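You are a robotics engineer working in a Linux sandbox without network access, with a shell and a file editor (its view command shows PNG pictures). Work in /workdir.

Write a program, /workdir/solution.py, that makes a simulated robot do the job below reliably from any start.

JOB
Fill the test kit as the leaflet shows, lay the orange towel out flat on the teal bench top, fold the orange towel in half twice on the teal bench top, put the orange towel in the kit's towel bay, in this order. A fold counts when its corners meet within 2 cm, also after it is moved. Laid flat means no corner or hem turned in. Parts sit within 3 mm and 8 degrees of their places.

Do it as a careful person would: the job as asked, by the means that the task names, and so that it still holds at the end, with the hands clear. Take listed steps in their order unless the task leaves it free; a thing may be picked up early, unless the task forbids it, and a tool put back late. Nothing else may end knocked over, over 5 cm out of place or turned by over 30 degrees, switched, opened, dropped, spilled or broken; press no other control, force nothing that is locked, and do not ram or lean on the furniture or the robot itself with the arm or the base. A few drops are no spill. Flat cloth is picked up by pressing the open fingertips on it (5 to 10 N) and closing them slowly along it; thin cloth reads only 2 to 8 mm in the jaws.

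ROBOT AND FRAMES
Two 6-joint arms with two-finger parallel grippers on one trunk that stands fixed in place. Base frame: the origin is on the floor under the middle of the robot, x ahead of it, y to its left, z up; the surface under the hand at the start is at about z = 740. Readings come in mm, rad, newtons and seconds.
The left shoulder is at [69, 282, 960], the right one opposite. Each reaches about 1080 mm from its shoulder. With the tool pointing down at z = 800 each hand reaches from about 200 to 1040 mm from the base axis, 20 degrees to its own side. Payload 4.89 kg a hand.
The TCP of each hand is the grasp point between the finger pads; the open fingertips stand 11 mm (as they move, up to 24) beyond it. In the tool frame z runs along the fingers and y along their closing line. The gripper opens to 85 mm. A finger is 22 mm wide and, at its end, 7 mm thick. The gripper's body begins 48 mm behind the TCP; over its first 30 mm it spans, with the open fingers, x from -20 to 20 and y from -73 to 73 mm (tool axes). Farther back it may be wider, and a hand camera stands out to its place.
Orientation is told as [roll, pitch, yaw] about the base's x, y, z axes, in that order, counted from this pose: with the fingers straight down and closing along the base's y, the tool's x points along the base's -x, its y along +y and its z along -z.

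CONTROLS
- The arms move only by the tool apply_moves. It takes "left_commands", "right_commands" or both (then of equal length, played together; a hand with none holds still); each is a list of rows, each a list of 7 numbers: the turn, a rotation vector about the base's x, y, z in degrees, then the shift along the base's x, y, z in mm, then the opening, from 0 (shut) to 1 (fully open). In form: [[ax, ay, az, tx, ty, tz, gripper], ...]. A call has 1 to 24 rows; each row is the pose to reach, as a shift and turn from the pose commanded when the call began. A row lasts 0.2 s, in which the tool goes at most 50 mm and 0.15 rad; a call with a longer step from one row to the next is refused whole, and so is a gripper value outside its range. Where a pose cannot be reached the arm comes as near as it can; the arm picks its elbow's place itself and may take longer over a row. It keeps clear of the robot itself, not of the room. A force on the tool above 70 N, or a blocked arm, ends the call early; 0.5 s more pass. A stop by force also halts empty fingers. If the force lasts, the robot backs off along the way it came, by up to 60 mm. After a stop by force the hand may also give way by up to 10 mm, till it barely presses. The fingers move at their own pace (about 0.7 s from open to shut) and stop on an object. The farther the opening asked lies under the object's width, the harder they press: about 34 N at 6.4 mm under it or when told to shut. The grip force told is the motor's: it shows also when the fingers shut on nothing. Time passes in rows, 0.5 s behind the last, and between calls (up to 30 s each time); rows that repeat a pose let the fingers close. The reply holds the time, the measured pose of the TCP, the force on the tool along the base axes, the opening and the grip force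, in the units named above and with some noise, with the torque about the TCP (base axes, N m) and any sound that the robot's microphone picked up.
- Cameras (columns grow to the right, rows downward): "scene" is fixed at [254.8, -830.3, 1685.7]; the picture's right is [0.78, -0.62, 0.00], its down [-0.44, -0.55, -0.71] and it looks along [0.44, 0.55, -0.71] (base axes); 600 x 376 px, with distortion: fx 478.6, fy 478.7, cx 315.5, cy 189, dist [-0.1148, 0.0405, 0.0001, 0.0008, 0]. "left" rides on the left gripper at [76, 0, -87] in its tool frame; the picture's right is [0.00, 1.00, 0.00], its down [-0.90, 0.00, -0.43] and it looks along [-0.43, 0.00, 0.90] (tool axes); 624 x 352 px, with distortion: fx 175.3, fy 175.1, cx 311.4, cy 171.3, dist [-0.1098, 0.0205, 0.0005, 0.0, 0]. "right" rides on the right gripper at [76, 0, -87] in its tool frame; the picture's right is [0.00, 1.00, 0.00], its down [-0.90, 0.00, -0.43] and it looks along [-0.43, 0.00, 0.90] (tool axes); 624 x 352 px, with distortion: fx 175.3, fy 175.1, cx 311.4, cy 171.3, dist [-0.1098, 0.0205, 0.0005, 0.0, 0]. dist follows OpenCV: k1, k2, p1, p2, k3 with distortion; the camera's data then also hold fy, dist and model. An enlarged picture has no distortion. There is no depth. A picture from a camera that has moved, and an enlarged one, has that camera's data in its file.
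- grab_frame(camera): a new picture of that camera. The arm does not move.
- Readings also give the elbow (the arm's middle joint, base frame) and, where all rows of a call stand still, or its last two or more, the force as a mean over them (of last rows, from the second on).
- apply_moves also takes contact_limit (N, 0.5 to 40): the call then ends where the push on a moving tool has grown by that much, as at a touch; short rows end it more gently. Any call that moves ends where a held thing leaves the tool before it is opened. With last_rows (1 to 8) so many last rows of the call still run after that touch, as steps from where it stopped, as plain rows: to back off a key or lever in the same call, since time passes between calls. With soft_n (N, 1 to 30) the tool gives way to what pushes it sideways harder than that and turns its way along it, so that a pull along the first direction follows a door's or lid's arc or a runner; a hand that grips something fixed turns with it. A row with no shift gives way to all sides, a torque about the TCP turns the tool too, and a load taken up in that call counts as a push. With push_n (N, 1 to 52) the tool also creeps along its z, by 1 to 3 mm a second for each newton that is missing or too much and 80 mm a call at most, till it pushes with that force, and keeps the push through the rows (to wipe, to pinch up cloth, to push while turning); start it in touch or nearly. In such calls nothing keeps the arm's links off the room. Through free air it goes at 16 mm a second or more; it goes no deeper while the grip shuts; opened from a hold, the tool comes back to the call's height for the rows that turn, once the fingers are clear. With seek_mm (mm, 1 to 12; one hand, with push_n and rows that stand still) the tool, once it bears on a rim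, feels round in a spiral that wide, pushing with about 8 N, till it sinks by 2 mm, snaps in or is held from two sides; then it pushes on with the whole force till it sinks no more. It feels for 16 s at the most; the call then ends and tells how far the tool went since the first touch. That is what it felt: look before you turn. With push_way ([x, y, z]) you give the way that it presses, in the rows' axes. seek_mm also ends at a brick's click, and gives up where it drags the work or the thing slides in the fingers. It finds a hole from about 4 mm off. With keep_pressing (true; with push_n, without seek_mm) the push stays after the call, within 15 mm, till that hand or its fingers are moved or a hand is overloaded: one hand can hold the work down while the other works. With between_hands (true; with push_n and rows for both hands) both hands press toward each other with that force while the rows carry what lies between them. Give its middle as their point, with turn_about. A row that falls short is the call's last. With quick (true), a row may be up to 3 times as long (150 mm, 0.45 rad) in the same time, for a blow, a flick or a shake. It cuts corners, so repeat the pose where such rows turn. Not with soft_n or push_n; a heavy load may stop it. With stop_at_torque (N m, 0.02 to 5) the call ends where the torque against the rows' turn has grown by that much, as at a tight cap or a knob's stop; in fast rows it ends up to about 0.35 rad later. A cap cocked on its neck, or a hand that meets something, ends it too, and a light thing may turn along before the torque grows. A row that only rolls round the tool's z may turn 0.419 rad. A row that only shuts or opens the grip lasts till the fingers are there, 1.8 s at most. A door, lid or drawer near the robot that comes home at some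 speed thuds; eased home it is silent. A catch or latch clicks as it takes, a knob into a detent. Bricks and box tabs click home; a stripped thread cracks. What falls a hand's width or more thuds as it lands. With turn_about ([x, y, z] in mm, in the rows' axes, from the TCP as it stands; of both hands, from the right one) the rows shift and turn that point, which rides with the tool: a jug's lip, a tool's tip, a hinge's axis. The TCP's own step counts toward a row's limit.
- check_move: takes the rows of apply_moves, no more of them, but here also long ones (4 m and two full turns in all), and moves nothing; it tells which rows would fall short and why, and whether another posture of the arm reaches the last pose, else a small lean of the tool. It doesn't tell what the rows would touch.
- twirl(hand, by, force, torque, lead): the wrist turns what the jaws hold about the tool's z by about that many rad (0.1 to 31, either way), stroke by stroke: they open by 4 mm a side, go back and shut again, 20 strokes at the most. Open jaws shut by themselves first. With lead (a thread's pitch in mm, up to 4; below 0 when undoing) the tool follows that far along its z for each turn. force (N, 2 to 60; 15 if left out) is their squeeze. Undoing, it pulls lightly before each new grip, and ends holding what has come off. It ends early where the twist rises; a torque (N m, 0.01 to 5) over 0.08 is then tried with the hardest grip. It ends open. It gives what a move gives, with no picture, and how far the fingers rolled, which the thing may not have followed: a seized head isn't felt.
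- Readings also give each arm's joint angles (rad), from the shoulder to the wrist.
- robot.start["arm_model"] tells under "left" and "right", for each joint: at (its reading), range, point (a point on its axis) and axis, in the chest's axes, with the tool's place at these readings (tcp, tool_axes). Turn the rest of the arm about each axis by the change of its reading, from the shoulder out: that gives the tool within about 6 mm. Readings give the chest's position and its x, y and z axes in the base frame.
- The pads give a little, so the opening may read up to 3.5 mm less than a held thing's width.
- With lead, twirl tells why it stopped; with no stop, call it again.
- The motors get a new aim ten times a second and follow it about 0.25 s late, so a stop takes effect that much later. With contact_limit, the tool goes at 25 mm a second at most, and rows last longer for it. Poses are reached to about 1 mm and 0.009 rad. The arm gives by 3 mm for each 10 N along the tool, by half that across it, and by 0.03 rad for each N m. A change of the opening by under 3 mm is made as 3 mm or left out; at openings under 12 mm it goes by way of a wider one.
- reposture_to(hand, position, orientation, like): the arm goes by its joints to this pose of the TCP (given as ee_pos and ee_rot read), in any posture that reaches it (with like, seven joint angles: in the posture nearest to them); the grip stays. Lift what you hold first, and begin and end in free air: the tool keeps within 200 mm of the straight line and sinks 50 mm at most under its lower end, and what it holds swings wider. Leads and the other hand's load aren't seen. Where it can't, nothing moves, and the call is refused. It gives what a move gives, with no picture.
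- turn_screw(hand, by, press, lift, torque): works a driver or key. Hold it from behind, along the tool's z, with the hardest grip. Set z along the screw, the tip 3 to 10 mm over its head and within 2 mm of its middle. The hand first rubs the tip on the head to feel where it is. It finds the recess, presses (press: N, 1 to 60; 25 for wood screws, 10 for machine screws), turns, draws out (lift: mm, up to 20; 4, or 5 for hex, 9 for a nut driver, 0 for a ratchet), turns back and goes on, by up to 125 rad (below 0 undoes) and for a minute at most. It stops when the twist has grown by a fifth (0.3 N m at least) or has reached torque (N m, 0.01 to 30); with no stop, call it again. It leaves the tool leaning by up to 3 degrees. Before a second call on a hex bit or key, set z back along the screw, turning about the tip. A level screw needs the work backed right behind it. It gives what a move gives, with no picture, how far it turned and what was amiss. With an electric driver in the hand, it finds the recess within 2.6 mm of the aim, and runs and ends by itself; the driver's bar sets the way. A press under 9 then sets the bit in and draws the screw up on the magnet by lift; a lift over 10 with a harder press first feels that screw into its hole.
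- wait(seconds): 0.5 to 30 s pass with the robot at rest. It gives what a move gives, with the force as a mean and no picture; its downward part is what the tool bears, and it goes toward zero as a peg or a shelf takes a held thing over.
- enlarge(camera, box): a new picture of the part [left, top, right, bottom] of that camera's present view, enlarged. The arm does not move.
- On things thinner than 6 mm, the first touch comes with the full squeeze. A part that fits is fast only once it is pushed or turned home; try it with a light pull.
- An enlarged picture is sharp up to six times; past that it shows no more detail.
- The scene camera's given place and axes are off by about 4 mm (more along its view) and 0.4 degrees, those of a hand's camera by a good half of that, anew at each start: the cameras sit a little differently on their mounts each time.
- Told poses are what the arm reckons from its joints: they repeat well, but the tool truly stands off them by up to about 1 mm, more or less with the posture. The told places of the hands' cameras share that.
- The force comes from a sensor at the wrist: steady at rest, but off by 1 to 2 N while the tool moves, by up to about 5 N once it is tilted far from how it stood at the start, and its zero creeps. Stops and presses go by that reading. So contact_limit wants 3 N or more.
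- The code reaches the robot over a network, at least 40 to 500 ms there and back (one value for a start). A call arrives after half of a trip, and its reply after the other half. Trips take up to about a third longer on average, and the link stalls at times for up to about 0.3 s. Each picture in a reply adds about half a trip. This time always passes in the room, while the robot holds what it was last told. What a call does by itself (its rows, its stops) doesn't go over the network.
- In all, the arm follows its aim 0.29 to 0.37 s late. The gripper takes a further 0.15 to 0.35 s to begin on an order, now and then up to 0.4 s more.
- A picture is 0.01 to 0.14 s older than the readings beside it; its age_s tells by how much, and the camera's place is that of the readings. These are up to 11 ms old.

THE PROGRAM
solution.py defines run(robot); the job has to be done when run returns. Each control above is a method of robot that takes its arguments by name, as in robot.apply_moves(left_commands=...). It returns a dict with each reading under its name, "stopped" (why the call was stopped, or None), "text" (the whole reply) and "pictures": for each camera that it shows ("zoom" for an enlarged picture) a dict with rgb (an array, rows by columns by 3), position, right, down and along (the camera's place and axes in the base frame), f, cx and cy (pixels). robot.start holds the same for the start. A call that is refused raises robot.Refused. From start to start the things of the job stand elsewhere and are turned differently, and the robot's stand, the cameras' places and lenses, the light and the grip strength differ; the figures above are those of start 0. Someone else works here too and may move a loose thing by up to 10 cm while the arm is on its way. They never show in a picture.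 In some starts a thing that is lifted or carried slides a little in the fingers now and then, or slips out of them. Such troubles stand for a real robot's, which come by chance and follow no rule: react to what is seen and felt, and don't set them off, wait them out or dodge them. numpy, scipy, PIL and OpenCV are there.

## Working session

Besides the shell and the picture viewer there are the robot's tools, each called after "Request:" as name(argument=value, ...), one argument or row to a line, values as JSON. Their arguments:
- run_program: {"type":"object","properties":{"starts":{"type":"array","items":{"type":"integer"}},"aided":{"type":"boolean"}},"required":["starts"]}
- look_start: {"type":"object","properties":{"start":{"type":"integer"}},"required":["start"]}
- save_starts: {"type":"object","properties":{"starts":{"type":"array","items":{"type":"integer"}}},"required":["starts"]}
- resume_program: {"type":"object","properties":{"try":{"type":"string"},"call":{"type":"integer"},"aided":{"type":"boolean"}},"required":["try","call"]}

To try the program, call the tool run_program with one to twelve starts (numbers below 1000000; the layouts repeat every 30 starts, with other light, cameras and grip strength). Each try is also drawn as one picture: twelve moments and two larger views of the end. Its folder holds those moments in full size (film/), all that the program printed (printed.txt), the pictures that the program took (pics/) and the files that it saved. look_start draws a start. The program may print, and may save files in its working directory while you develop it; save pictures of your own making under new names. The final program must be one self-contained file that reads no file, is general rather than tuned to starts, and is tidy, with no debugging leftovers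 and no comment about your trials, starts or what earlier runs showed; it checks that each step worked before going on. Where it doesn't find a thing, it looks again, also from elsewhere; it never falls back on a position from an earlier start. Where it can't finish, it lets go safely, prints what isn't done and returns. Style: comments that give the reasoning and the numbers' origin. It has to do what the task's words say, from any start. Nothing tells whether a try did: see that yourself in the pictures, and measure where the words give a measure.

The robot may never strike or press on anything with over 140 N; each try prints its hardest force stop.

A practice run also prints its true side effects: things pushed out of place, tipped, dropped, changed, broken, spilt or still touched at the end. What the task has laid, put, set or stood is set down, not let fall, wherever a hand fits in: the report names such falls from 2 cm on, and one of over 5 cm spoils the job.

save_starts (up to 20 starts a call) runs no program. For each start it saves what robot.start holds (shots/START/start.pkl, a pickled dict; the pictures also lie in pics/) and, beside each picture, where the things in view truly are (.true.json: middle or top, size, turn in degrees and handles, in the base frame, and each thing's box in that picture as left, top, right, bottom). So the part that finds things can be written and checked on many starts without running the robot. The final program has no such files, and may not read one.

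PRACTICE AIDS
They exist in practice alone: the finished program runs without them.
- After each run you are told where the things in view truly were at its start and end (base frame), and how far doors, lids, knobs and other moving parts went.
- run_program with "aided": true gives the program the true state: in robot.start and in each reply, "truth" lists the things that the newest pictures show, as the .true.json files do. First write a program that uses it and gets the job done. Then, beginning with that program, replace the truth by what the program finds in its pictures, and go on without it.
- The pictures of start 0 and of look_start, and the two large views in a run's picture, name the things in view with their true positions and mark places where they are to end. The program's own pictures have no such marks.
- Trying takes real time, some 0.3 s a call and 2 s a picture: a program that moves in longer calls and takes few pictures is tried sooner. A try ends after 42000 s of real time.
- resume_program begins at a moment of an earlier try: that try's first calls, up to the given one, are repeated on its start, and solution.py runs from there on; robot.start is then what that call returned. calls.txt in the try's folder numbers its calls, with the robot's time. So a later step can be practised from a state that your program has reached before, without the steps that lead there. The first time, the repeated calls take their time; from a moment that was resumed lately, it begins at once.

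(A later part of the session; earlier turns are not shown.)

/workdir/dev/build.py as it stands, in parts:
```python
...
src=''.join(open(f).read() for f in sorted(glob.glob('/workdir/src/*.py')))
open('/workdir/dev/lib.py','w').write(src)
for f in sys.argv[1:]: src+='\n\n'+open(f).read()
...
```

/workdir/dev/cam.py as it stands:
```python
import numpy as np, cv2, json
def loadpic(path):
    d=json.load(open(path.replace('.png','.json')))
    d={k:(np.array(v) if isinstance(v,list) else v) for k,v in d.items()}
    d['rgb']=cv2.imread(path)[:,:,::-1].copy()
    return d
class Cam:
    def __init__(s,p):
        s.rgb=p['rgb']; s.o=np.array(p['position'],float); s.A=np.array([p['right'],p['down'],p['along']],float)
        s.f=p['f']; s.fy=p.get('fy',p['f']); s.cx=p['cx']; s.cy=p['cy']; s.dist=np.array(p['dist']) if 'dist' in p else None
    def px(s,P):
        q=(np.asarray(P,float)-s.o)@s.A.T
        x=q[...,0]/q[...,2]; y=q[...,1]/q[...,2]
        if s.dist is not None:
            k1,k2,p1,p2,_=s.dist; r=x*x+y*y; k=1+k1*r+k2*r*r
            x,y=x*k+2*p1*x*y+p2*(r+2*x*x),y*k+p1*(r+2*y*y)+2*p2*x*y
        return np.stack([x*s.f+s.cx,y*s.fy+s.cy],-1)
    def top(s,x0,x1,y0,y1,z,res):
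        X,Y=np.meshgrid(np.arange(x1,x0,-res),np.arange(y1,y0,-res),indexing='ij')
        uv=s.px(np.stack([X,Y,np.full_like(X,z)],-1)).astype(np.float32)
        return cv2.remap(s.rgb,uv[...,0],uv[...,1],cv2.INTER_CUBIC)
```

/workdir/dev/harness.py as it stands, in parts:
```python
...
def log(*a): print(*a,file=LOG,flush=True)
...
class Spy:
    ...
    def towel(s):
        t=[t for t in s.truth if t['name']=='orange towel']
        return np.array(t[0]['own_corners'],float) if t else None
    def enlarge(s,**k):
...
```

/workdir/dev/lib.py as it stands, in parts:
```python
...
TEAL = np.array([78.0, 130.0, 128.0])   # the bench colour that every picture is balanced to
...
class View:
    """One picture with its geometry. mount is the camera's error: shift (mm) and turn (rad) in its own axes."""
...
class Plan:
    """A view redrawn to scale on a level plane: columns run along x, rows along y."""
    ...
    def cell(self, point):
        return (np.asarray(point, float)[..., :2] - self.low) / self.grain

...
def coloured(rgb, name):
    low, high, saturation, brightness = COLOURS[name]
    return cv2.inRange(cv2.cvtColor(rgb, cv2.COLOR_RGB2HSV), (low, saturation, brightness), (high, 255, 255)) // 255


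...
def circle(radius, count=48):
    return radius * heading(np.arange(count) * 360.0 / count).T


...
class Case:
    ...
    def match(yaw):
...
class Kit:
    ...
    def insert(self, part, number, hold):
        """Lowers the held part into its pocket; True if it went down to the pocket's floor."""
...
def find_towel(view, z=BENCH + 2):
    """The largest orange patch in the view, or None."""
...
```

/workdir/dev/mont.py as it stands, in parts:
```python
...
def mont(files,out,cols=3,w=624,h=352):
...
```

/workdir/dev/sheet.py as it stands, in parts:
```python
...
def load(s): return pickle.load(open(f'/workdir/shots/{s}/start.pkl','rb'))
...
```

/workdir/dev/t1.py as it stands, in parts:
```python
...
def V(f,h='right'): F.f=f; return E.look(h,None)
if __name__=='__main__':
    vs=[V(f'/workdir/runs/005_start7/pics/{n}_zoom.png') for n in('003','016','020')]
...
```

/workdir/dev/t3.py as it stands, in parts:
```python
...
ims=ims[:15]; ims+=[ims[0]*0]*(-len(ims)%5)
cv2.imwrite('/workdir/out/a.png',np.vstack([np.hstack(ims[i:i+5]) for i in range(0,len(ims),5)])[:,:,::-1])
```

Request:
run_program(
  starts=[3,9,11,12,13,15,16,18,23,24,26,27],
  aided=true,
)

```text
start 3: the program ran to its end; ended at 32 s after 16 calls; force stops 0; side effects: tk towel is still touched; picture: runs/010_start3/film.png
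truly, at the start (base frame, mm): blue test gauge middle [688.0, -179.0, 755.0], turned -108.0 degrees; green test gauge middle [569.0, -178.0, 755.0], turned 5.0 degrees; red test gauge middle [601.0, -274.0, 755.0], turned 57.0 degrees; small test adapter middle [809.0, -110.0, 756.0], turned -131.0 degrees; test coupling middle [798.0, -241.0, 758.0], turned 157.0 degrees; medium test adapter middle [470.0, -295.0, 756.0], turned -24.0 degrees; test coupling middle [473.0, -30.0, 758.0], turned -33.0 degrees; large test adapter middle [795.0, -163.0, 756.0], turned -92.0 degrees; test coupling middle [593.0, -27.0, 758.0], turned 95.0 degrees; orange towel middle [568.0, 126.0, 755.0], its own corners [[624.0, 176.0, 741.0], [682.0, 121.0, 765.0], [490.0, 68.0, 741.0], [459.0, 184.0, 741.0]], 40% lying open; teal bench top top [750.0, -120.0, 740.0], turned -90.0 degrees; kit's towel bay top [672.0, -445.0, 744.0], turned -90.0 degrees; test kit case middle [608.0, -445.0, 754.0], turned -90.0 degrees
truly, at the end (base frame, mm): blue test gauge middle [688.0, -179.0, 755.0], turned -108.0 degrees; green test gauge middle [569.0, -178.0, 755.0], turned 5.0 degrees; red test gauge middle [601.0, -274.0, 755.0], turned 57.0 degrees; small test adapter middle [809.0, -110.0, 756.0], turned -131.0 degrees; test coupling middle [798.0, -241.0, 758.0], turned 157.0 degrees; medium test adapter middle [470.0, -295.0, 756.0], turned -24.0 degrees; test coupling middle [473.0, -30.0, 758.0], turned -33.0 degrees; large test adapter middle [795.0, -163.0, 756.0], turned -92.0 degrees; test coupling middle [593.0, -27.0, 758.0], turned 95.0 degrees; orange towel middle [553.0, 245.0, 892.0], its own corners [[540.0, 244.0, 820.0], [558.0, 253.0, 1069.0], [592.0, 282.0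, 840.0], [473.0, 205.0, 741.0]], 20% lying open; teal bench top top [750.0, -120.0, 740.0], turned -90.0 degrees; kit's towel bay top [672.0, -445.0, 744.0], turned -90.0 degrees
ERR

start 9: the program ran to its end; ended at 161 s after 57 calls; force stops 0; side effects: none; picture: runs/010_start9/film.png
truly, at the start (base frame, mm): blue test gauge middle [586.0, -121.0, 755.0], turned -35.0 degrees; green test gauge middle [571.0, 12.0, 755.0], turned 15.0 degrees; red test gauge middle [691.0, -105.0, 755.0], turned -44.0 degrees; small test adapter middle [705.0, 8.0, 756.0], turned 56.0 degrees; test coupling middle [660.0, -251.0, 758.0], turned -150.0 degrees; medium test adapter middle [500.0, -74.0, 756.0], turned -52.0 degrees; test coupling middle [784.0, -225.0, 758.0], turned 83.0 degrees; large test adapter middle [497.0, -10.0, 756.0], turned -95.0 degrees; test coupling middle [591.0, -203.0, 758.0], turned -119.0 degrees; orange towel middle [577.0, 217.0, 757.0], its own corners [[630.0, 221.0, 741.0], [674.0, 156.0, 748.0], [469.0, 214.0, 741.0], [553.0, 302.0, 755.0]], 31% lying open; teal bench top top [750.0, -70.0, 740.0], turned -90.0 degrees; kit's towel bay top [672.0, -395.0, 744.0], turned -90.0 degrees; test kit case middle [608.0, -395.0, 754.0], turned -90.0 degrees
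truly, at the end (base frame, mm): blue test gauge middle [586.0, -121.0, 755.0], turned -35.0 degrees; green test gauge middle [571.0, 12.0, 755.0], turned 15.0 degrees; red test gauge middle [691.0, -105.0, 755.0], turned -44.0 degrees; small test adapter middle [705.0, 8.0, 756.0], turned 56.0 degrees; test coupling middle [660.0, -251.0, 758.0], turned -150.0 degrees; medium test adapter middle [500.0, -74.0, 756.0], turned -52.0 degrees; test coupling middle [784.0, -225.0, 758.0], turned 83.0 degrees; large test adapter middle [497.0, -10.0, 756.0], turned -95.0 degrees; test coupling middle [591.0, -203.0, 758.0], turned -119.0 degrees; orange towel middle [635.0, 115.0, 745.0], its own corners [[703.0, 21.0, 741.0], [505.0, 91.0, 743.0], [479.0, 70.0, 741.0], [610.0, 97.0, 743.0]], 43% lying open; teal bench top top [750.0, -70.0, 740.0], turned -90.0 degrees; kit's towel bay top [672.0, -395.0, 744.0], turned -90.0 degrees
not flat

start 11: the program ran to its end; ended at 37 s after 16 calls; force stops 0; side effects: none; picture: runs/010_start11/film.png
truly, at the start (base frame, mm): blue test gauge middle [337.0, -27.0, 755.0], turned -151.0 degrees; green test gauge middle [566.0, -119.0, 755.0], turned -114.0 degrees; red test gauge middle [481.0, 24.0, 755.0], turned 85.0 degrees; small test adapter middle [571.0, -254.0, 756.0], turned -44.0 degrees; test coupling middle [591.0, -52.0, 758.0], turned -157.0 degrees; medium test adapter middle [331.0, -148.0, 756.0], turned 15.0 degrees; test coupling middle [445.0, -95.0, 758.0], turned -14.0 degrees; large test adapter middle [515.0, -247.0, 756.0], turned 86.0 degrees; test coupling middle [495.0, -134.0, 758.0], turned -37.0 degrees; orange towel middle [402.0, 125.0, 758.0], its own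 corners [[458.0, 141.0, 741.0], [507.0, 86.0, 765.0], [302.0, 96.0, 741.0], [382.0, 212.0, 765.0]], 31% lying open; teal bench top top [600.0, -70.0, 740.0], turned -90.0 degrees; kit's towel bay top [522.0, -395.0, 744.0], turned -90.0 degrees; test kit case middle [458.0, -395.0, 754.0], turned -90.0 degrees; test kit leaflet middle [764.0, -44.0, 873.0], turned -93.0 degrees
truly, at the end (base frame, mm): blue test gauge middle [337.0, -27.0, 755.0], turned -151.0 degrees; green test gauge middle [566.0, -119.0, 755.0], turned -114.0 degrees; red test gauge middle [481.0, 24.0, 755.0], turned 85.0 degrees; small test adapter middle [571.0, -254.0, 756.0], turned -44.0 degrees; test coupling middle [591.0, -52.0, 758.0], turned -157.0 degrees; medium test adapter middle [331.0, -148.0, 756.0], turned 15.0 degrees; test coupling middle [445.0, -95.0, 758.0], turned -14.0 degrees; large test adapter middle [515.0, -247.0, 756.0], turned 86.0 degrees; test coupling middle [495.0, -134.0, 758.0], turned -37.0 degrees; orange towel middle [399.0, 124.0, 757.0], its own corners [[458.0, 141.0, 741.0], [507.0, 87.0, 765.0], [287.0, 84.0, 741.0], [385.0, 207.0, 766.0]], 32% lying open; teal bench top top [600.0, -70.0, 740.0], turned -90.0 degrees; kit's towel bay top [522.0, -395.0, 744.0], turned -90.0 degrees
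ERR

start 12: the program ran to its end; ended at 158 s after 54 calls; force stops 0; side effects: none; picture: runs/010_start12/film.png
truly, at the start (base frame, mm): blue test gauge middle [579.0, -103.0, 755.0], turned -78.0 degrees; green test gauge middle [646.0, -204.0, 755.0], turned -47.0 degrees; red test gauge middle [555.0, -189.0, 755.0], turned -6.0 degrees; small test adapter middle [697.0, -76.0, 756.0], turned 151.0 degrees; test coupling middle [453.0, -97.0, 758.0], turned 21.0 degrees; medium test adapter middle [562.0, -300.0, 756.0], turned -107.0 degrees; test coupling middle [480.0, -211.0, 758.0], turned 95.0 degrees; large test adapter middle [612.0, -289.0, 756.0], turned -92.0 degrees; test coupling middle [388.0, -155.0, 758.0], turned 120.0 degrees; orange towel middle [509.0, 97.0, 755.0], its own corners [[558.0, 114.0, 741.0], [613.0, 55.0, 743.0], [409.0, 82.0, 741.0], [513.0, 177.0, 746.0]], 32% lying open; teal bench top top [700.0, -120.0, 740.0], turned -90.0 degrees; kit's towel bay top [622.0, -445.0, 744.0], turned -90.0 degrees; test kit case middle [558.0, -445.0, 754.0], turned -90.0 degrees; test kit leaflet middle [894.0, -338.0, 873.0], turned -80.0 degrees
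truly, at the end (base frame, mm): blue test gauge middle [579.0, -103.0, 755.0], turned -78.0 degrees; green test gauge middle [646.0, -204.0, 755.0], turned -47.0 degrees; red test gauge middle [555.0, -189.0, 755.0], turned -6.0 degrees; small test adapter middle [697.0, -76.0, 756.0], turned 151.0 degrees; test coupling middle [453.0, -97.0, 758.0], turned 21.0 degrees; medium test adapter middle [562.0, -300.0, 756.0], turned -107.0 degrees; test coupling middle [480.0, -211.0, 758.0], turned 95.0 degrees; large test adapter middle [612.0, -289.0, 756.0], turned -92.0 degrees; test coupling middle [388.0, -155.0, 758.0], turned 120.0 degrees; orange towel middle [622.0, 262.0, 743.0], its own corners [[672.0, 413.0, 741.0], [477.0, 305.0, 744.0], [615.0, 51.0, 741.0], [527.0, 269.0, 745.0]], 56% lying open; teal bench top top [700.0, -120.0, 740.0], turned -90.0 degrees; kit's towel bay top [622.0, -445.0, 744.0], turned -90.0 degrees
not flat

start 13: the program ran to its end; ended at 32 s after 16 calls; force stops 0; side effects: none; picture: runs/010_start13/film.png
truly, at the start (base frame, mm): blue test gauge middle [505.0, -143.0, 755.0], turned -114.0 degrees; green test gauge middle [393.0, -1.0, 755.0], turned 79.0 degrees; red test gauge middle [665.0, -7.0, 755.0], turned 11.0 degrees; small test adapter middle [465.0, -61.0, 756.0], turned -81.0 degrees; test coupling middle [398.0, -63.0, 758.0], turned -6.0 degrees; medium test adapter middle [460.0, -4.0, 756.0], turned -167.0 degrees; test coupling middle [607.0, -107.0, 758.0], turned 122.0 degrees; large test adapter middle [409.0, -241.0, 756.0], turned -155.0 degrees; test coupling middle [524.0, -250.0, 758.0], turned -102.0 degrees; orange towel middle [494.0, 166.0, 757.0],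 its own corners [[534.0, 209.0, 741.0], [609.0, 166.0, 750.0], [422.0, 135.0, 741.0], [432.0, 255.0, 741.0]], 30% lying open; teal bench top top [650.0, -70.0, 740.0], turned -90.0 degrees; kit's towel bay top [572.0, -395.0, 744.0], turned -90.0 degrees; test kit case middle [508.0, -395.0, 754.0], turned -90.0 degrees; test kit leaflet middle [839.0, -52.0, 873.0], turned -90.0 degrees
truly, at the end (base frame, mm): blue test gauge middle [505.0, -143.0, 755.0], turned -114.0 degrees; green test gauge middle [393.0, -1.0, 755.0], turned 79.0 degrees; red test gauge middle [665.0, -7.0, 755.0], turned 11.0 degrees; small test adapter middle [465.0, -61.0, 756.0], turned -81.0 degrees; test coupling middle [398.0, -63.0, 758.0], turned -6.0 degrees; medium test adapter middle [460.0, -4.0, 756.0], turned -167.0 degrees; test coupling middle [607.0, -107.0, 758.0], turned 122.0 degrees; large test adapter middle [409.0, -241.0, 756.0], turned -155.0 degrees; test coupling middle [524.0, -250.0, 758.0], turned -102.0 degrees; orange towel middle [491.0, 165.0, 755.0], its own corners [[534.0, 209.0, 741.0], [610.0, 166.0, 749.0], [428.0, 142.0, 741.0], [433.0, 257.0, 742.0]], 32% lying open; teal bench top top [650.0, -70.0, 740.0], turned -90.0 degrees; kit's towel bay top [572.0, -395.0, 744.0], turned -90.0 degrees
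ERR

start 15: the program ran to its end; ended at 188 s after 58 calls; force stops 0; side effects: none; picture: runs/010_start15/film.png
truly, at the start (base frame, mm): blue test gauge middle [536.0, -30.0, 755.0], turned 47.0 degrees; green test gauge middle [625.0, -132.0, 755.0], turned 149.0 degrees; red test gauge middle [540.0, -194.0, 755.0], turned -18.0 degrees; small test adapter middle [592.0, -256.0, 756.0], turned -91.0 degrees; test coupling middle [699.0, -297.0, 758.0], turned -70.0 degrees; medium test adapter middle [547.0, -272.0, 756.0], turned 77.0 degrees; test coupling middle [698.0, -179.0, 758.0], turned 156.0 degrees; large test adapter middle [766.0, -149.0, 756.0], turned 170.0 degrees; test coupling middle [705.0, -128.0, 758.0], turned 130.0 degrees; orange towel middle [584.0, 161.0, 754.0], its own corners [[639.0, 150.0, 741.0], [686.0, 97.0, 744.0], [500.0, 177.0, 741.0], [582.0, 249.0, 767.0]], 33% lying open; teal bench top top [750.0, -120.0, 740.0], turned -90.0 degrees; kit's towel bay top [672.0, -445.0, 744.0], turned -90.0 degrees; test kit case middle [608.0, -445.0, 754.0], turned -90.0 degrees
truly, at the end (base frame, mm): blue test gauge middle [536.0, -30.0, 755.0], turned 47.0 degrees; green test gauge middle [625.0, -132.0, 755.0], turned 149.0 degrees; red test gauge middle [540.0, -194.0, 755.0], turned -18.0 degrees; small test adapter middle [592.0, -256.0, 756.0], turned -91.0 degrees; test coupling middle [699.0, -297.0, 758.0], turned -70.0 degrees; medium test adapter middle [547.0, -272.0, 756.0], turned 77.0 degrees; test coupling middle [698.0, -179.0, 758.0], turned 156.0 degrees; large test adapter middle [766.0, -149.0, 756.0], turned 170.0 degrees; test coupling middle [705.0, -128.0, 758.0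], turned 130.0 degrees; orange towel middle [603.0, 88.0, 747.0], its own corners [[736.0, -6.0, 744.0], [622.0, 86.0, 742.0], [439.0, 65.0, 741.0], [463.0, 100.0, 741.0]], 38% lying open; teal bench top top [750.0, -120.0, 740.0], turned -90.0 degrees; kit's towel bay top [672.0, -445.0, 744.0], turned -90.0 degrees
not flat

start 16: the program ran to its end; ended at 36 s after 16 calls; force stops 0; side effects: none; picture: runs/010_start16/film.png
truly, at the start (base frame, mm): blue test gauge middle [645.0, 37.0, 755.0], turned -42.0 degrees; green test gauge middle [547.0, -166.0, 755.0], turned 48.0 degrees; red test gauge middle [534.0, 26.0, 755.0], turned -108.0 degrees; small test adapter middle [637.0, -92.0, 756.0], turned 103.0 degrees; test coupling middle [507.0, -98.0, 758.0], turned -44.0 degrees; medium test adapter middle [472.0, -148.0, 756.0], turned 157.0 degrees; test coupling middle [615.0, -173.0, 758.0], turned -44.0 degrees; large test adapter middle [770.0, -78.0, 756.0], turned 65.0 degrees; test coupling middle [672.0, -190.0, 758.0], turned -27.0 degrees; orange towel middle [530.0, 191.0, 751.0], its own corners [[589.0, 204.0, 741.0], [652.0, 158.0, 744.0], [440.0, 159.0, 741.0], [393.0, 281.0, 741.0]], 43% lying open; teal bench top top [700.0, -70.0, 740.0], turned -90.0 degrees; kit's towel bay top [622.0, -395.0, 744.0], turned -90.0 degrees; test kit case middle [558.0, -395.0, 754.0], turned -90.0 degrees
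truly, at the end (base frame, mm): blue test gauge middle [645.0, 37.0, 755.0], turned -42.0 degrees; green test gauge middle [547.0, -166.0, 755.0], turned 48.0 degrees; red test gauge middle [534.0, 26.0, 755.0], turned -108.0 degrees; small test adapter middle [637.0, -92.0, 756.0], turned 103.0 degrees; test coupling middle [507.0, -98.0, 758.0], turned -44.0 degrees; medium test adapter middle [472.0, -148.0, 756.0], turned 157.0 degrees; test coupling middle [615.0, -173.0, 758.0], turned -44.0 degrees; large test adapter middle [770.0, -78.0, 756.0], turned 65.0 degrees; test coupling middle [672.0, -190.0, 758.0], turned -27.0 degrees; orange towel middle [529.0, 191.0, 751.0], its own corners [[589.0, 204.0, 741.0], [652.0, 158.0, 744.0], [439.0, 159.0, 741.0], [396.0, 283.0, 741.0]], 44% lying open; teal bench top top [700.0, -70.0, 740.0], turned -90.0 degrees; kit's towel bay top [622.0, -395.0, 744.0], turned -90.0 degrees
ERR

start 18: the program ran to its end; ended at 159 s after 54 calls; force stops 0; side effects: none; picture: runs/010_start18/film.png
truly, at the start (base frame, mm): blue test gauge middle [388.0, -112.0, 755.0], turned -93.0 degrees; green test gauge middle [548.0, -173.0, 755.0], turned 61.0 degrees; red test gauge middle [659.0, -105.0, 755.0], turned 109.0 degrees; small test adapter middle [561.0, -33.0, 756.0], turned -85.0 degrees; test coupling middle [403.0, -210.0, 758.0], turned -67.0 degrees; medium test adapter middle [621.0, -192.0, 756.0], turned -150.0 degrees; test coupling middle [564.0, -100.0, 758.0], turned 10.0 degrees; large test adapter middle [657.0, 47.0, 756.0], turned 133.0 degrees; test coupling middle [448.0, -134.0, 758.0], turned -152.0 degrees; orange towel middle [521.0, 178.0, 757.0], its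 own corners [[574.0, 196.0, 741.0], [628.0, 152.0, 747.0], [436.0, 155.0, 741.0], [508.0, 251.0, 775.0]], 31% lying open; teal bench top top [650.0, -70.0, 740.0], turned -90.0 degrees; kit's towel bay top [572.0, -395.0, 744.0], turned -90.0 degrees; test kit case middle [508.0, -395.0, 754.0], turned -90.0 degrees; test kit leaflet middle [860.0, -178.0, 873.0], turned -88.0 degrees
truly, at the end (base frame, mm): blue test gauge middle [388.0, -112.0, 755.0], turned -93.0 degrees; green test gauge middle [548.0, -173.0, 755.0], turned 61.0 degrees; red test gauge middle [659.0, -105.0, 755.0], turned 109.0 degrees; small test adapter middle [561.0, -33.0, 756.0], turned -85.0 degrees; test coupling middle [403.0, -210.0, 758.0], turned -67.0 degrees; medium test adapter middle [621.0, -192.0, 756.0], turned -150.0 degrees; test coupling middle [564.0, -100.0, 758.0], turned 10.0 degrees; large test adapter middle [657.0, 47.0, 756.0], turned 133.0 degrees; test coupling middle [448.0, -134.0, 758.0], turned -152.0 degrees; orange towel middle [571.0, 323.0, 742.0], its own corners [[628.0, 529.0, 741.0], [413.0, 327.0, 741.0], [585.0, 157.0, 774.0], [478.0, 336.0, 742.0]], 62% lying open; teal bench top top [650.0, -70.0, 740.0], turned -90.0 degrees; kit's towel bay top [572.0, -395.0, 744.0], turned -90.0 degrees
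not flat

start 23: the program ran to its end; ended at 31 s after 16 calls; force stops 0; side effects: none; picture: runs/010_start23/film.png
truly, at the start (base frame, mm): blue test gauge middle [717.0, 43.0, 755.0], turned 93.0 degrees; green test gauge middle [793.0, -233.0, 755.0], turned -23.0 degrees; red test gauge middle [745.0, -140.0, 755.0], turned 50.0 degrees; small test adapter middle [594.0, 27.0, 756.0], turned 160.0 degrees; test coupling middle [633.0, -158.0, 758.0], turned 30.0 degrees; medium test adapter middle [661.0, -104.0, 756.0], turned 41.0 degrees; test coupling middle [586.0, -27.0, 758.0], turned 2.0 degrees; large test adapter middle [457.0, -136.0, 756.0], turned -91.0 degrees; test coupling middle [615.0, -210.0, 758.0], turned -174.0 degrees; orange towel middle [630.0, 194.0, 755.0], its own corners [[684.0, 212.0, 741.0], [739.0, 153.0, 742.0], [552.0, 202.0, 741.0], [617.0, 267.0, 757.0]], 33% lying open; teal bench top top [750.0, -70.0, 740.0], turned -90.0 degrees; kit's towel bay top [672.0, -395.0, 744.0], turned -90.0 degrees; test kit case middle [608.0, -395.0, 754.0], turned -90.0 degrees
truly, at the end (base frame, mm): blue test gauge middle [717.0, 43.0, 755.0], turned 93.0 degrees; green test gauge middle [793.0, -233.0, 755.0], turned -23.0 degrees; red test gauge middle [745.0, -140.0, 755.0], turned 50.0 degrees; small test adapter middle [594.0, 27.0, 756.0], turned 160.0 degrees; test coupling middle [633.0, -158.0, 758.0], turned 30.0 degrees; medium test adapter middle [661.0, -104.0, 756.0], turned 41.0 degrees; test coupling middle [586.0, -27.0, 758.0], turned 2.0 degrees; large test adapter middle [457.0, -136.0, 756.0], turned -91.0 degrees; test coupling middle [615.0, -210.0, 758.0], turned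 -174.0 degrees; orange towel middle [629.0, 194.0, 753.0], its own corners [[684.0, 212.0, 741.0], [739.0, 154.0, 742.0], [539.0, 202.0, 741.0], [617.0, 265.0, 756.0]], 33% lying open; teal bench top top [750.0, -70.0, 740.0], turned -90.0 degrees; kit's towel bay top [672.0, -395.0, 744.0], turned -90.0 degrees
ERR

start 24: the program ran to its end; ended at 128 s after 54 calls; force stops 0; side effects: none; picture: runs/010_start24/film.png
truly, at the start (base frame, mm): blue test gauge middle [478.0, -119.0, 755.0], turned 145.0 degrees; green test gauge middle [703.0, -165.0, 755.0], turned -103.0 degrees; red test gauge middle [634.0, 53.0, 755.0], turned 87.0 degrees; small test adapter middle [571.0, -114.0, 756.0], turned -166.0 degrees; test coupling middle [529.0, 2.0, 758.0], turned 83.0 degrees; medium test adapter middle [360.0, -94.0, 756.0], turned 47.0 degrees; test coupling middle [555.0, -160.0, 758.0], turned 51.0 degrees; large test adapter middle [335.0, -246.0, 756.0], turned 175.0 degrees; test coupling middle [381.0, -142.0, 758.0], turned 54.0 degrees; orange towel middle [508.0, 194.0, 756.0], its own corners [[560.0, 216.0, 741.0], [606.0, 147.0, 752.0], [403.0, 174.0, 741.0], [533.0, 277.0, 758.0]], 32% lying open; teal bench top top [650.0, -70.0, 740.0], turned -90.0 degrees; kit's towel bay top [572.0, -395.0, 744.0], turned -90.0 degrees; test kit leaflet middle [877.0, -199.0, 873.0], turned -91.0 degrees; test kit case middle [508.0, -395.0, 754.0], turned -90.0 degrees
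truly, at the end (base frame, mm): blue test gauge middle [478.0, -119.0, 755.0], turned 145.0 degrees; green test gauge middle [703.0, -165.0, 755.0], turned -103.0 degrees; red test gauge middle [634.0, 53.0, 755.0], turned 87.0 degrees; small test adapter middle [571.0, -114.0, 756.0], turned -166.0 degrees; test coupling middle [529.0, 2.0, 758.0], turned 83.0 degrees; medium test adapter middle [360.0, -94.0, 756.0], turned 47.0 degrees; test coupling middle [555.0, -160.0, 758.0], turned 51.0 degrees; large test adapter middle [335.0, -246.0, 756.0], turned 175.0 degrees; test coupling middle [381.0, -142.0, 758.0], turned 54.0 degrees; orange towel middle [579.0, 310.0, 742.0], its own corners [[612.0, 519.0, 741.0], [499.0, 308.0, 741.0], [620.0, 100.0, 741.0], [480.0, 317.0, 741.0]], 55% lying open; teal bench top top [650.0, -70.0, 740.0], turned -90.0 degrees; kit's towel bay top [572.0, -395.0, 744.0], turned -90.0 degrees
not flat

start 26: the program ran to its end; ended at 154 s after 58 calls; force stops 0; side effects: none; picture: runs/010_start26/film.png
truly, at the start (base frame, mm): blue test gauge middle [490.0, -236.0, 755.0], turned 102.0 degrees; green test gauge middle [629.0, -215.0, 755.0], turned 165.0 degrees; red test gauge middle [695.0, -2.0, 755.0], turned 150.0 degrees; small test adapter middle [752.0, -232.0, 756.0], turned -140.0 degrees; test coupling middle [650.0, -109.0, 758.0], turned -48.0 degrees; medium test adapter middle [480.0, -32.0, 756.0], turned 52.0 degrees; test coupling middle [579.0, -124.0, 758.0], turned 132.0 degrees; large test adapter middle [602.0, -49.0, 756.0], turned 11.0 degrees; test coupling middle [679.0, -67.0, 758.0], turned -78.0 degrees; orange towel middle [586.0, 174.0, 756.0], its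 own corners [[629.0, 191.0, 741.0], [690.0, 174.0, 745.0], [513.0, 147.0, 741.0], [521.0, 223.0, 741.0]], 26% lying open; teal bench top top [750.0, -70.0, 740.0], turned -90.0 degrees; kit's towel bay top [672.0, -395.0, 744.0], turned -90.0 degrees; test kit case middle [608.0, -395.0, 754.0], turned -90.0 degrees
truly, at the end (base frame, mm): blue test gauge middle [490.0, -236.0, 755.0], turned 102.0 degrees; green test gauge middle [629.0, -215.0, 755.0], turned 165.0 degrees; red test gauge middle [695.0, -2.0, 755.0], turned 150.0 degrees; small test adapter middle [752.0, -232.0, 756.0], turned -140.0 degrees; test coupling middle [650.0, -109.0, 758.0], turned -48.0 degrees; medium test adapter middle [480.0, -32.0, 756.0], turned 52.0 degrees; test coupling middle [579.0, -124.0, 758.0], turned 132.0 degrees; large test adapter middle [602.0, -49.0, 756.0], turned 11.0 degrees; test coupling middle [679.0, -67.0, 758.0], turned -78.0 degrees; orange towel middle [569.0, 120.0, 749.0], its own corners [[547.0, 67.0, 741.0], [520.0, 116.0, 766.0], [712.0, 19.0, 744.0], [432.0, 65.0, 741.0]], 43% lying open; teal bench top top [750.0, -70.0, 740.0], turned -90.0 degrees; kit's towel bay top [672.0, -395.0, 744.0], turned -90.0 degrees
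not flat

start 27: the program ran to its end; ended at 87 s after 34 calls; force stops 0; side effects: tk towel on the floor; picture: runs/010_start27/film.png
truly, at the start (base frame, mm): blue test gauge middle [399.0, -154.0, 755.0], turned 54.0 degrees; green test gauge middle [717.0, -213.0, 755.0], turned 107.0 degrees; red test gauge middle [638.0, -20.0, 755.0], turned -124.0 degrees; small test adapter middle [640.0, -180.0, 756.0], turned 105.0 degrees; test coupling middle [517.0, -293.0, 758.0], turned 174.0 degrees; medium test adapter middle [681.0, -104.0, 756.0], turned 47.0 degrees; test coupling middle [620.0, -243.0, 758.0], turned -84.0 degrees; large test adapter middle [403.0, -291.0, 756.0], turned 113.0 degrees; test coupling middle [623.0, -91.0, 758.0], turned -40.0 degrees; orange towel middle [552.0, 182.0, 756.0], its own corners [[610.0, 202.0, 741.0], [663.0, 136.0, 754.0], [455.0, 148.0, 741.0], [442.0, 278.0, 741.0]], 37% lying open; teal bench top top [700.0, -120.0, 740.0], turned -90.0 degrees; kit's towel bay top [622.0, -445.0, 744.0], turned -90.0 degrees; test kit case middle [558.0, -445.0, 754.0], turned -90.0 degrees; test kit leaflet middle [889.0, -197.0, 873.0], turned -92.0 degrees
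truly, at the end (base frame, mm): blue test gauge middle [399.0, -154.0, 755.0], turned 54.0 degrees; green test gauge middle [717.0, -213.0, 755.0], turned 107.0 degrees; red test gauge middle [638.0, -20.0, 755.0], turned -124.0 degrees; small test adapter middle [640.0, -180.0, 756.0], turned 105.0 degrees; test coupling middle [517.0, -293.0, 758.0], turned 174.0 degrees; medium test adapter middle [681.0, -104.0, 756.0], turned 47.0 degrees; test coupling middle [620.0, -243.0, 758.0], turned -84.0 degrees; large test adapter middle [403.0, -291.0, 756.0], turned 113.0 degrees; test coupling middle [623.0, -91.0, 758.0], turned -40.0 degrees; orange towel middle [656.0, 515.0, 12.0], its own corners [[824.0, 516.0, 1.0], [642.0, 481.0, 3.0], [518.0, 461.0, 1.0], [628.0, 493.0, 1.0]], 29% lying open; teal bench top top [700.0, -120.0, 740.0], turned -90.0 degrees; kit's towel bay top [622.0, -445.0, 744.0], turned -90.0 degrees
ERR
```

```bash
cd /workdir/runs; for d in 010*; do echo $d $(grep -c . $d/log.txt) $(grep '#' $d/log.txt | grep -v pic | tail -1 | cut -c1-24) $(grep -E 'variant' $d/log.txt | cut -c1-28) $(grep -E '^(area|PAIR|FLAT|offset|drag)' $d/log.txt | cut -d' ' -f1,2 | cut -c1-10); done
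```

```text
010_start11 44 #15 t37.1 r264 n24 R[3 variant 2 lean 15 one True f area 0.34 drag Shape
010_start12 89 #53 t156.8 r1441 n12 L variant 3 lean 0 one False f area 0.35 area 0.61 PAIR 1 area 0.6 PAIR 1 area 0.6 PAIR 1 area 0.6
010_start13 44 #15 t31.8 r169 n24 R[3 variant 4 lean 30 one True f area 0.33 drag Shape
010_start15 93 #57 t187.9 r2124 n12 L variant 5 lean 15 one False area 0.36 area 0.36 PAIR 3 area 0.38 PAIR 3 area 0.29 PAIR 3 area 0.4
010_start16 44 #15 t35.3 r167 n24 R[4 variant 6 lean 0 one True fr area 0.47 drag Shape
010_start18 89 #53 t158.8 r1501 n12 L variant 7 lean 30 one False area 0.35 area 0.65 PAIR 0 area 0.65 PAIR 0 area 0.66 PAIR 0 area 0.66
010_start23 44 #15 t30.2 r187 n24 R[4 variant 8 lean 15 one True f area 0.37 drag Shape
010_start24 89 #53 t127.9 r1092 n12 L variant 9 lean 0 one False f area 0.36 area 0.58 offset 100 area 0.57 offset 100 area 0.57 offset 100 area 0.58
010_start26 93 #57 t153.6 r969 n7 L[4 variant 10 lean 30 one True area 0.28 PAIR 1 area 0.29 PAIR 1 area 0.29 area 0.73 offset 100 area 0.51
010_start27 59 #33 t86.5 r683 n12 L[4 variant 11 lean 15 one False area 0.41 area 0.49 PAIR 1
010_start3 44 #15 t31.1 r165 n24 R[5 variant 0 lean 0 one True fr area 0.43 drag Shape
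010_start9 92 #56 t161.2 r1812 n12 L variant 1 lean 30 one False area 0.35 area 0.5 PAIR 1 area 0.45 PAIR 0 area 0.47 offset 80 area 0.46
```

```bash
cd /workdir && cat > dev/seq.py <<'E'
import sys,glob,pickle,re; sys.path.insert(0,'/workdir/dev')
from cam import loadpic; from lib import *; from mont import mont
def shots(run):
    S=pickle.load(open(run+'/shots.pkl','rb')); fs=sorted(glob.glob(run+'/pics/*_zoom.png'),key=lambda f:int(f.split('/')[-1].split('_')[0]))
    for s,f in zip(S,fs[-len(S):]): s['file']=f
    return S
def view(s):
    p=loadpic(s['file']); b=p['rgb'][coloured(p['rgb'],'teal')>0]
    return View(p,s['mount'],TEAL/np.median(b[::7],axis=0) if len(b)>20000 else 1.0)
def corners(s):
    t=[t for t in s['truth'] if t['name']=='orange towel']; return np.array(t[0]['own_corners'],float) if t else None
def pinches(run):
    out={}; n=0
    for l in open(run+'/log.txt'):
        m=re.match(r'\s+#\d+ pic(\d+)',l)
        if m: n=int(m[1])
        m=re.match(r'pinch (\{.*?\})',l)
        if m: out.setdefault(n,[]).append(eval(m[1]))
    return out
def tile(s,P=(),half=240,size=300,label=''):
    v=view(s); C=corners(s); sh=find_towel(v)
    c=(sh.outline.min(0)+sh.outline.max(0))/2 if sh else v.place[:2]
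    pl=Plan(v,c-half,c+half,742,2*half/size); im=np.ascontiguousarray(pl.rgb[::-1,:,::-1])
    px=lambda p:(int(pl.cell(p)[0]),int(im.shape[0]-1-pl.cell(p)[1]))
    if C is not None:
        for k,p in enumerate(C): cv2.circle(im,px(p),2,(255,0,0),-1); cv2.putText(im,str(k),px(p),0,0.45,(255,255,255),1)
    for d in P:
        for h,p in d.items(): cv2.circle(im,px(np.array(p)),5,(0,255,255) if h=='left' else (0,255,0),1)
    cv2.putText(im,label,(2,12),0,0.4,(0,255,255),1)
    return im
if __name__=='__main__':
    cols=int(sys.argv[1]); ims=[]
    for run in sys.argv[2:]:
        S=shots(run); P=pinches(run); row=[]
        idx=[i for i,s in enumerate(S) if s['tag']=='observe' or (i==len(S)-1 and s['tag']=='')]
        for i,j in zip(idx,idx[1:]+[len(S)]):
            row.append(tile(S[i],sum([P.get(k,[]) for k in range(i,j)],[]),label=run.split('start')[-1]+f' p{i}'))
        while len(row)%cols: row.append(np.zeros((300,300,3),np.uint8))
        ims+=row
    mont(ims,'/workdir/out/a.png',cols,300,300)
E
python3 dev/seq.py 5 runs/010_start{9,12,15,18,24,26}; tail -22 runs/010_start3/log.txt | cut -c1-200; sed -n '12,60p' runs/010_start12/log.txt | cut -c1-220
```

```text
    if (it==0 and one_hand) or dist<150: T.drag(sh,a.place); continue
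                                         ~~~~~~^^^^^^^^^^^^
  File "solution.py", line 985, in g
    r=f(self,*a,**k); SPY.tag=old
  File "solution.py", line 877, in drag
    self.arms.move(step=40, right=[(np.array([x, y, TIPS_DOWN + z]), facing(), None) for x, y, z in path])
    ~~~~~~~~~~~~~~^^^^^^^^^^^^^^^^^^^^^^^^^^^^^^^^^^^^^^^^^^^^^^^^^^^^^^^^^^^^^^^^^^^^^^^^^^^^^^^^^^^^^^^^
  File "solution.py", line 106, in move
    return self.play(paths, options or {})
           ~~~~~~~~~^^^^^^^^^^^^^^^^^^^^^^
  File "solution.py", line 117, in play
    self.reply = self.robot.apply_moves(**commands, **options)
                 ~~~~~~~~~~~~~~~~~~~~~~^^^^^^^^^^^^^^^^^^^^^^^
  File "solution.py", line 973, in apply_moves
    r=s.r.apply_moves(**k); s.n+=1; s.t=r['t']
           ~~~~~~~~~~~~^^
Refused: row 1 steps farther than a row can; nothing moved

  #10 pic3 right [[558, 114, 741], [613, 55, 743], [409, 82, 741], [513, 177, 746]] open 0.32 top 796.0
observe -> Shape
area 0.35 [([379.0, 39.0], 99, np.float64(2.7)), ([443.0, 168.0], 95, np.float64(2.1)), ([588.0, 168.0], 117, np.float64(2.3)), ([610.0, 45.0], 70, np.float64(7.5))]
spread Shape [378.7, 39.4] [588.0, 168.1] 
  #11 t22.9 r99 n18 L[575.5, 146.5, 864.0] F[0.5, 0.2, 0.3] w29.9 R[407.3, 48.2, 864.4] F[0.3, 0.0, -0.1] w29.9  
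pinch {'left': [575.2, 147.2], 'right': [407.2, 48.2]} 
  #12 t24.3 r111 n2 L[574.8, 146.4, 773.2] F[0.6, -0.3, 0.3] w29.9 R[406.6, 48.0, 773.1] F[0.3, -0.1, -0.2] w29.9  
  #13 t36.3 r325 n6 push_n=7 L[575.4, 147.3, 766.7] F[0.7, 0.8, 7.3] w7.1 R[407.4, 48.7, 766.4] F[1.0, 0.0, 6.6] w1.5  
  #14 t38.4 r362 n3 L[571.4, 144.8, 881.7] F[0.3, 0.1, -0.5] w2.7 R[410.5, 49.7, 880.9] F[0.1, -0.3, -0.9] w1.5  
  #15 t41.2 r410 n9 L[420.5, 353.5, 1071.5] F[0.6, 0.1, -0.7] w2.7 R[420.2, 166.6, 1073.7] F[0.3, -0.2, -0.7] w1.5  
  #16 t46.4 r486 n24 contact_limit=3 L[420.9, 418.2, 1071.3] F[0.2, -2.6, 0.3] w2.7 R[420.1, 101.0, 1074.2] F[0.1, 2.0, -0.4] w1.5 stopped in row 21 (right hand): the force on the tool changed by as much as was asked; th
lay B 309.21426512690124
  #17 t50.8 r568 n17 L[670.5, 414.0, 770.4] F[-1.6, -1.0, 10.6] w2.7 R[670.7, 105.4, 766.8] F[-0.6, 1.5, 0.3] w1.5  
let_go ['left', 'right'] 
  #18 t53.9 r630 n1 L[670.8, 413.2, 771.6] F[0.1, -0.2, 0.2] w35.5 R[670.4, 105.6, 766.3] F[-0.2, 0.3, -0.2] w35.5  
  #19 t55.5 r655 n3 L[669.7, 414.5, 836.0] F[0.0, -0.2, 0.0] w35.5 R[670.4, 105.3, 838.0] F[-0.1, 0.0, -0.1] w35.5  
observe 
  #20 t58.9 r670 n12 L[450.0, 399.9, 1079.4] F[0.0, -0.4, 0.3] w29.6 R[510.8, 92.9, 1079.2] F[0.0, 0.0, -0.6] w85.2  
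  #21 pic4 right [[673, 413, 741], [479, 305, 743], [615, 51, 741], [530, 269, 745]] open 0.56 top 766.0
observe -> Shape
area 0.61 [([614.0, 53.0], 94, np.float64(0.8)), ([478.0, 306.0], 93, np.float64(2.5)), ([701.0, 437.0], 58, np.float64(7.9)), ([660.0, 74.0], 123, np.float64(1.6))]
PAIR 1
spread Shape [479.0, 305.0] [615.0, 51.0] 
  #22 t63.7 r688 n15 L[504.7, 305.3, 864.1] F[0.2, -0.3, 0.1] w29.6 R[627.4, 72.9, 863.7] F[-0.4, 0.2, 0.0] w30.4  
pinch {'left': [504.4, 305.2], 'right': [627.4, 73.2]} 
  #23 t65.1 r696 n2 L[504.6, 305.2, 773.0] F[0.4, -0.2, 0.7] w29.6 R[627.5, 73.3, 772.4] F[0.1, 0.0, 0.0] w30.4  
  #24 t68.5 r747 n6 push_n=7 L[505.1, 305.3, 765.1] F[-1.9, 0.4, 14.7] w0.0 R[627.7, 73.4, 765.5] F[-0.9, -0.4, 5.6] w0.0  
  #25 t70.0 r768 n3 L[505.5, 302.3, 881.7] F[0.5, 0.0, 0.0] w0.0 R[625.0, 75.8, 880.3] F[0.2, -0.3, -0.5] w0.0  
  #26 t72.4 r779 n7 L[420.0, 387.8, 1071.8] F[0.3, 0.2, -0.1] w0.0 R[420.3, 133.7, 1074.4] F[0.1, -0.5, -0.3] w0.0  
  #27 t77.6 r801 n21 contact_limit=3 L[420.3, 458.8, 1072.0] F[0.2, -0.3, 0.0] w0.0 R[420.9, 61.8, 1074.0] F[0.1, 0.6, -0.4] w0.0  
lay B 389.0054911459034
  #28 t82.0 r824 n17 L[670.4, 454.5, 765.3] F[0.3, 0.3, 0.3] w0.0 R[671.3, 65.6, 767.3] F[-0.2, -0.2, 0.1] w0.0  
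let_go ['left', 'right'] 
  #29 t83.7 r842 n1 L[670.3, 454.4, 764.7] F[-0.2, 0.0, 0.1] w36.0 R[671.2, 65.7, 767.0] F[-0.3, 0.0, 0.0] w36.0  
  #30 t85.3 r856 n3 L[669.8, 454.3, 837.4] F[0.2, 0.0, -0.3] w36.0 R[670.4, 65.9, 839.4] F[0.3, 0.4, -0.8] w36.0  
observe 
  #31 t88.7 r868 n12 L[469.1, 541.6, 1057.9] F[0.5, -0.6, -0.1] w29.9 R[627.3, 224.2, 1049.3] F[0.6, -0.1, -0.1] w84.8  right hand out of reach, approached as far as the arm can: row 11 (row 11: joint 3 at its end (1 is 
  #32 pic5 right [[673, 413, 741], [479, 305, 743], [614, 51, 741], [530, 269, 745]] open 0.56 top 766.0
observe -> Shape
area 0.6 [([614.0, 53.0], 94, np.float64(0.9)), ([478.0, 306.0], 93, np.float64(2.4)), ([698.0, 431.0], 64, np.float64(8.7)), ([657.0, 72.0], 126, np.float64(1.5))]
PAIR 1
spread Shape [479.0, 305.0] [614.0, 51.0] 
  #33 t93.1 r885 n13 L[504.3, 305.4, 864.1] F[0.5, -0.2, 0.6] w29.9 R[628.4, 72.0, 863.7] F[0.2, 0.1, -0.2] w29.9  
pinch {'left': [503.7, 305.3], 'right': [627.7, 72.3]} 
  #34 t94.5 r894 n2 L[503.5, 305.8, 773.0] F[0.5, 0.0, 0.7] w29.9 R[628.6, 72.3, 773.1] F[0.3, 0.1, 0.1] w29.9  
  #35 t102.2 r998 n6 push_n=7 L[504.2, 305.6, 765.5] F[1.3, -0.2, 5.5] w0.0 R[628.9, 72.4, 765.4] F[1.0, 0.7, 7.4] w0.0  
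  #36 t103.8 r1016 n3 L[505.7, 302.0, 881.6] F[0.0, 0.1, 0.2] w0.0 R[625.1, 75.9, 880.1] F[0.2, 0.3, -0.8] w0.0  
  #37 t106.2 r1026 n7 L[420.4, 388.0, 1071.6] F[0.8, -0.5, 0.3] w0.0 R[420.5, 132.1, 1074.1] F[-0.2, -0.2, 0.2] w0.0  
  #38 t111.5 r1050 n21 contact_limit=3 L[420.6, 459.3, 1071.9] F[0.2, -0.1, -0.1] w0.0 R[420.5, 61.0, 1074.7] F[0.2, 0.2, -0.4] w0.0  
```

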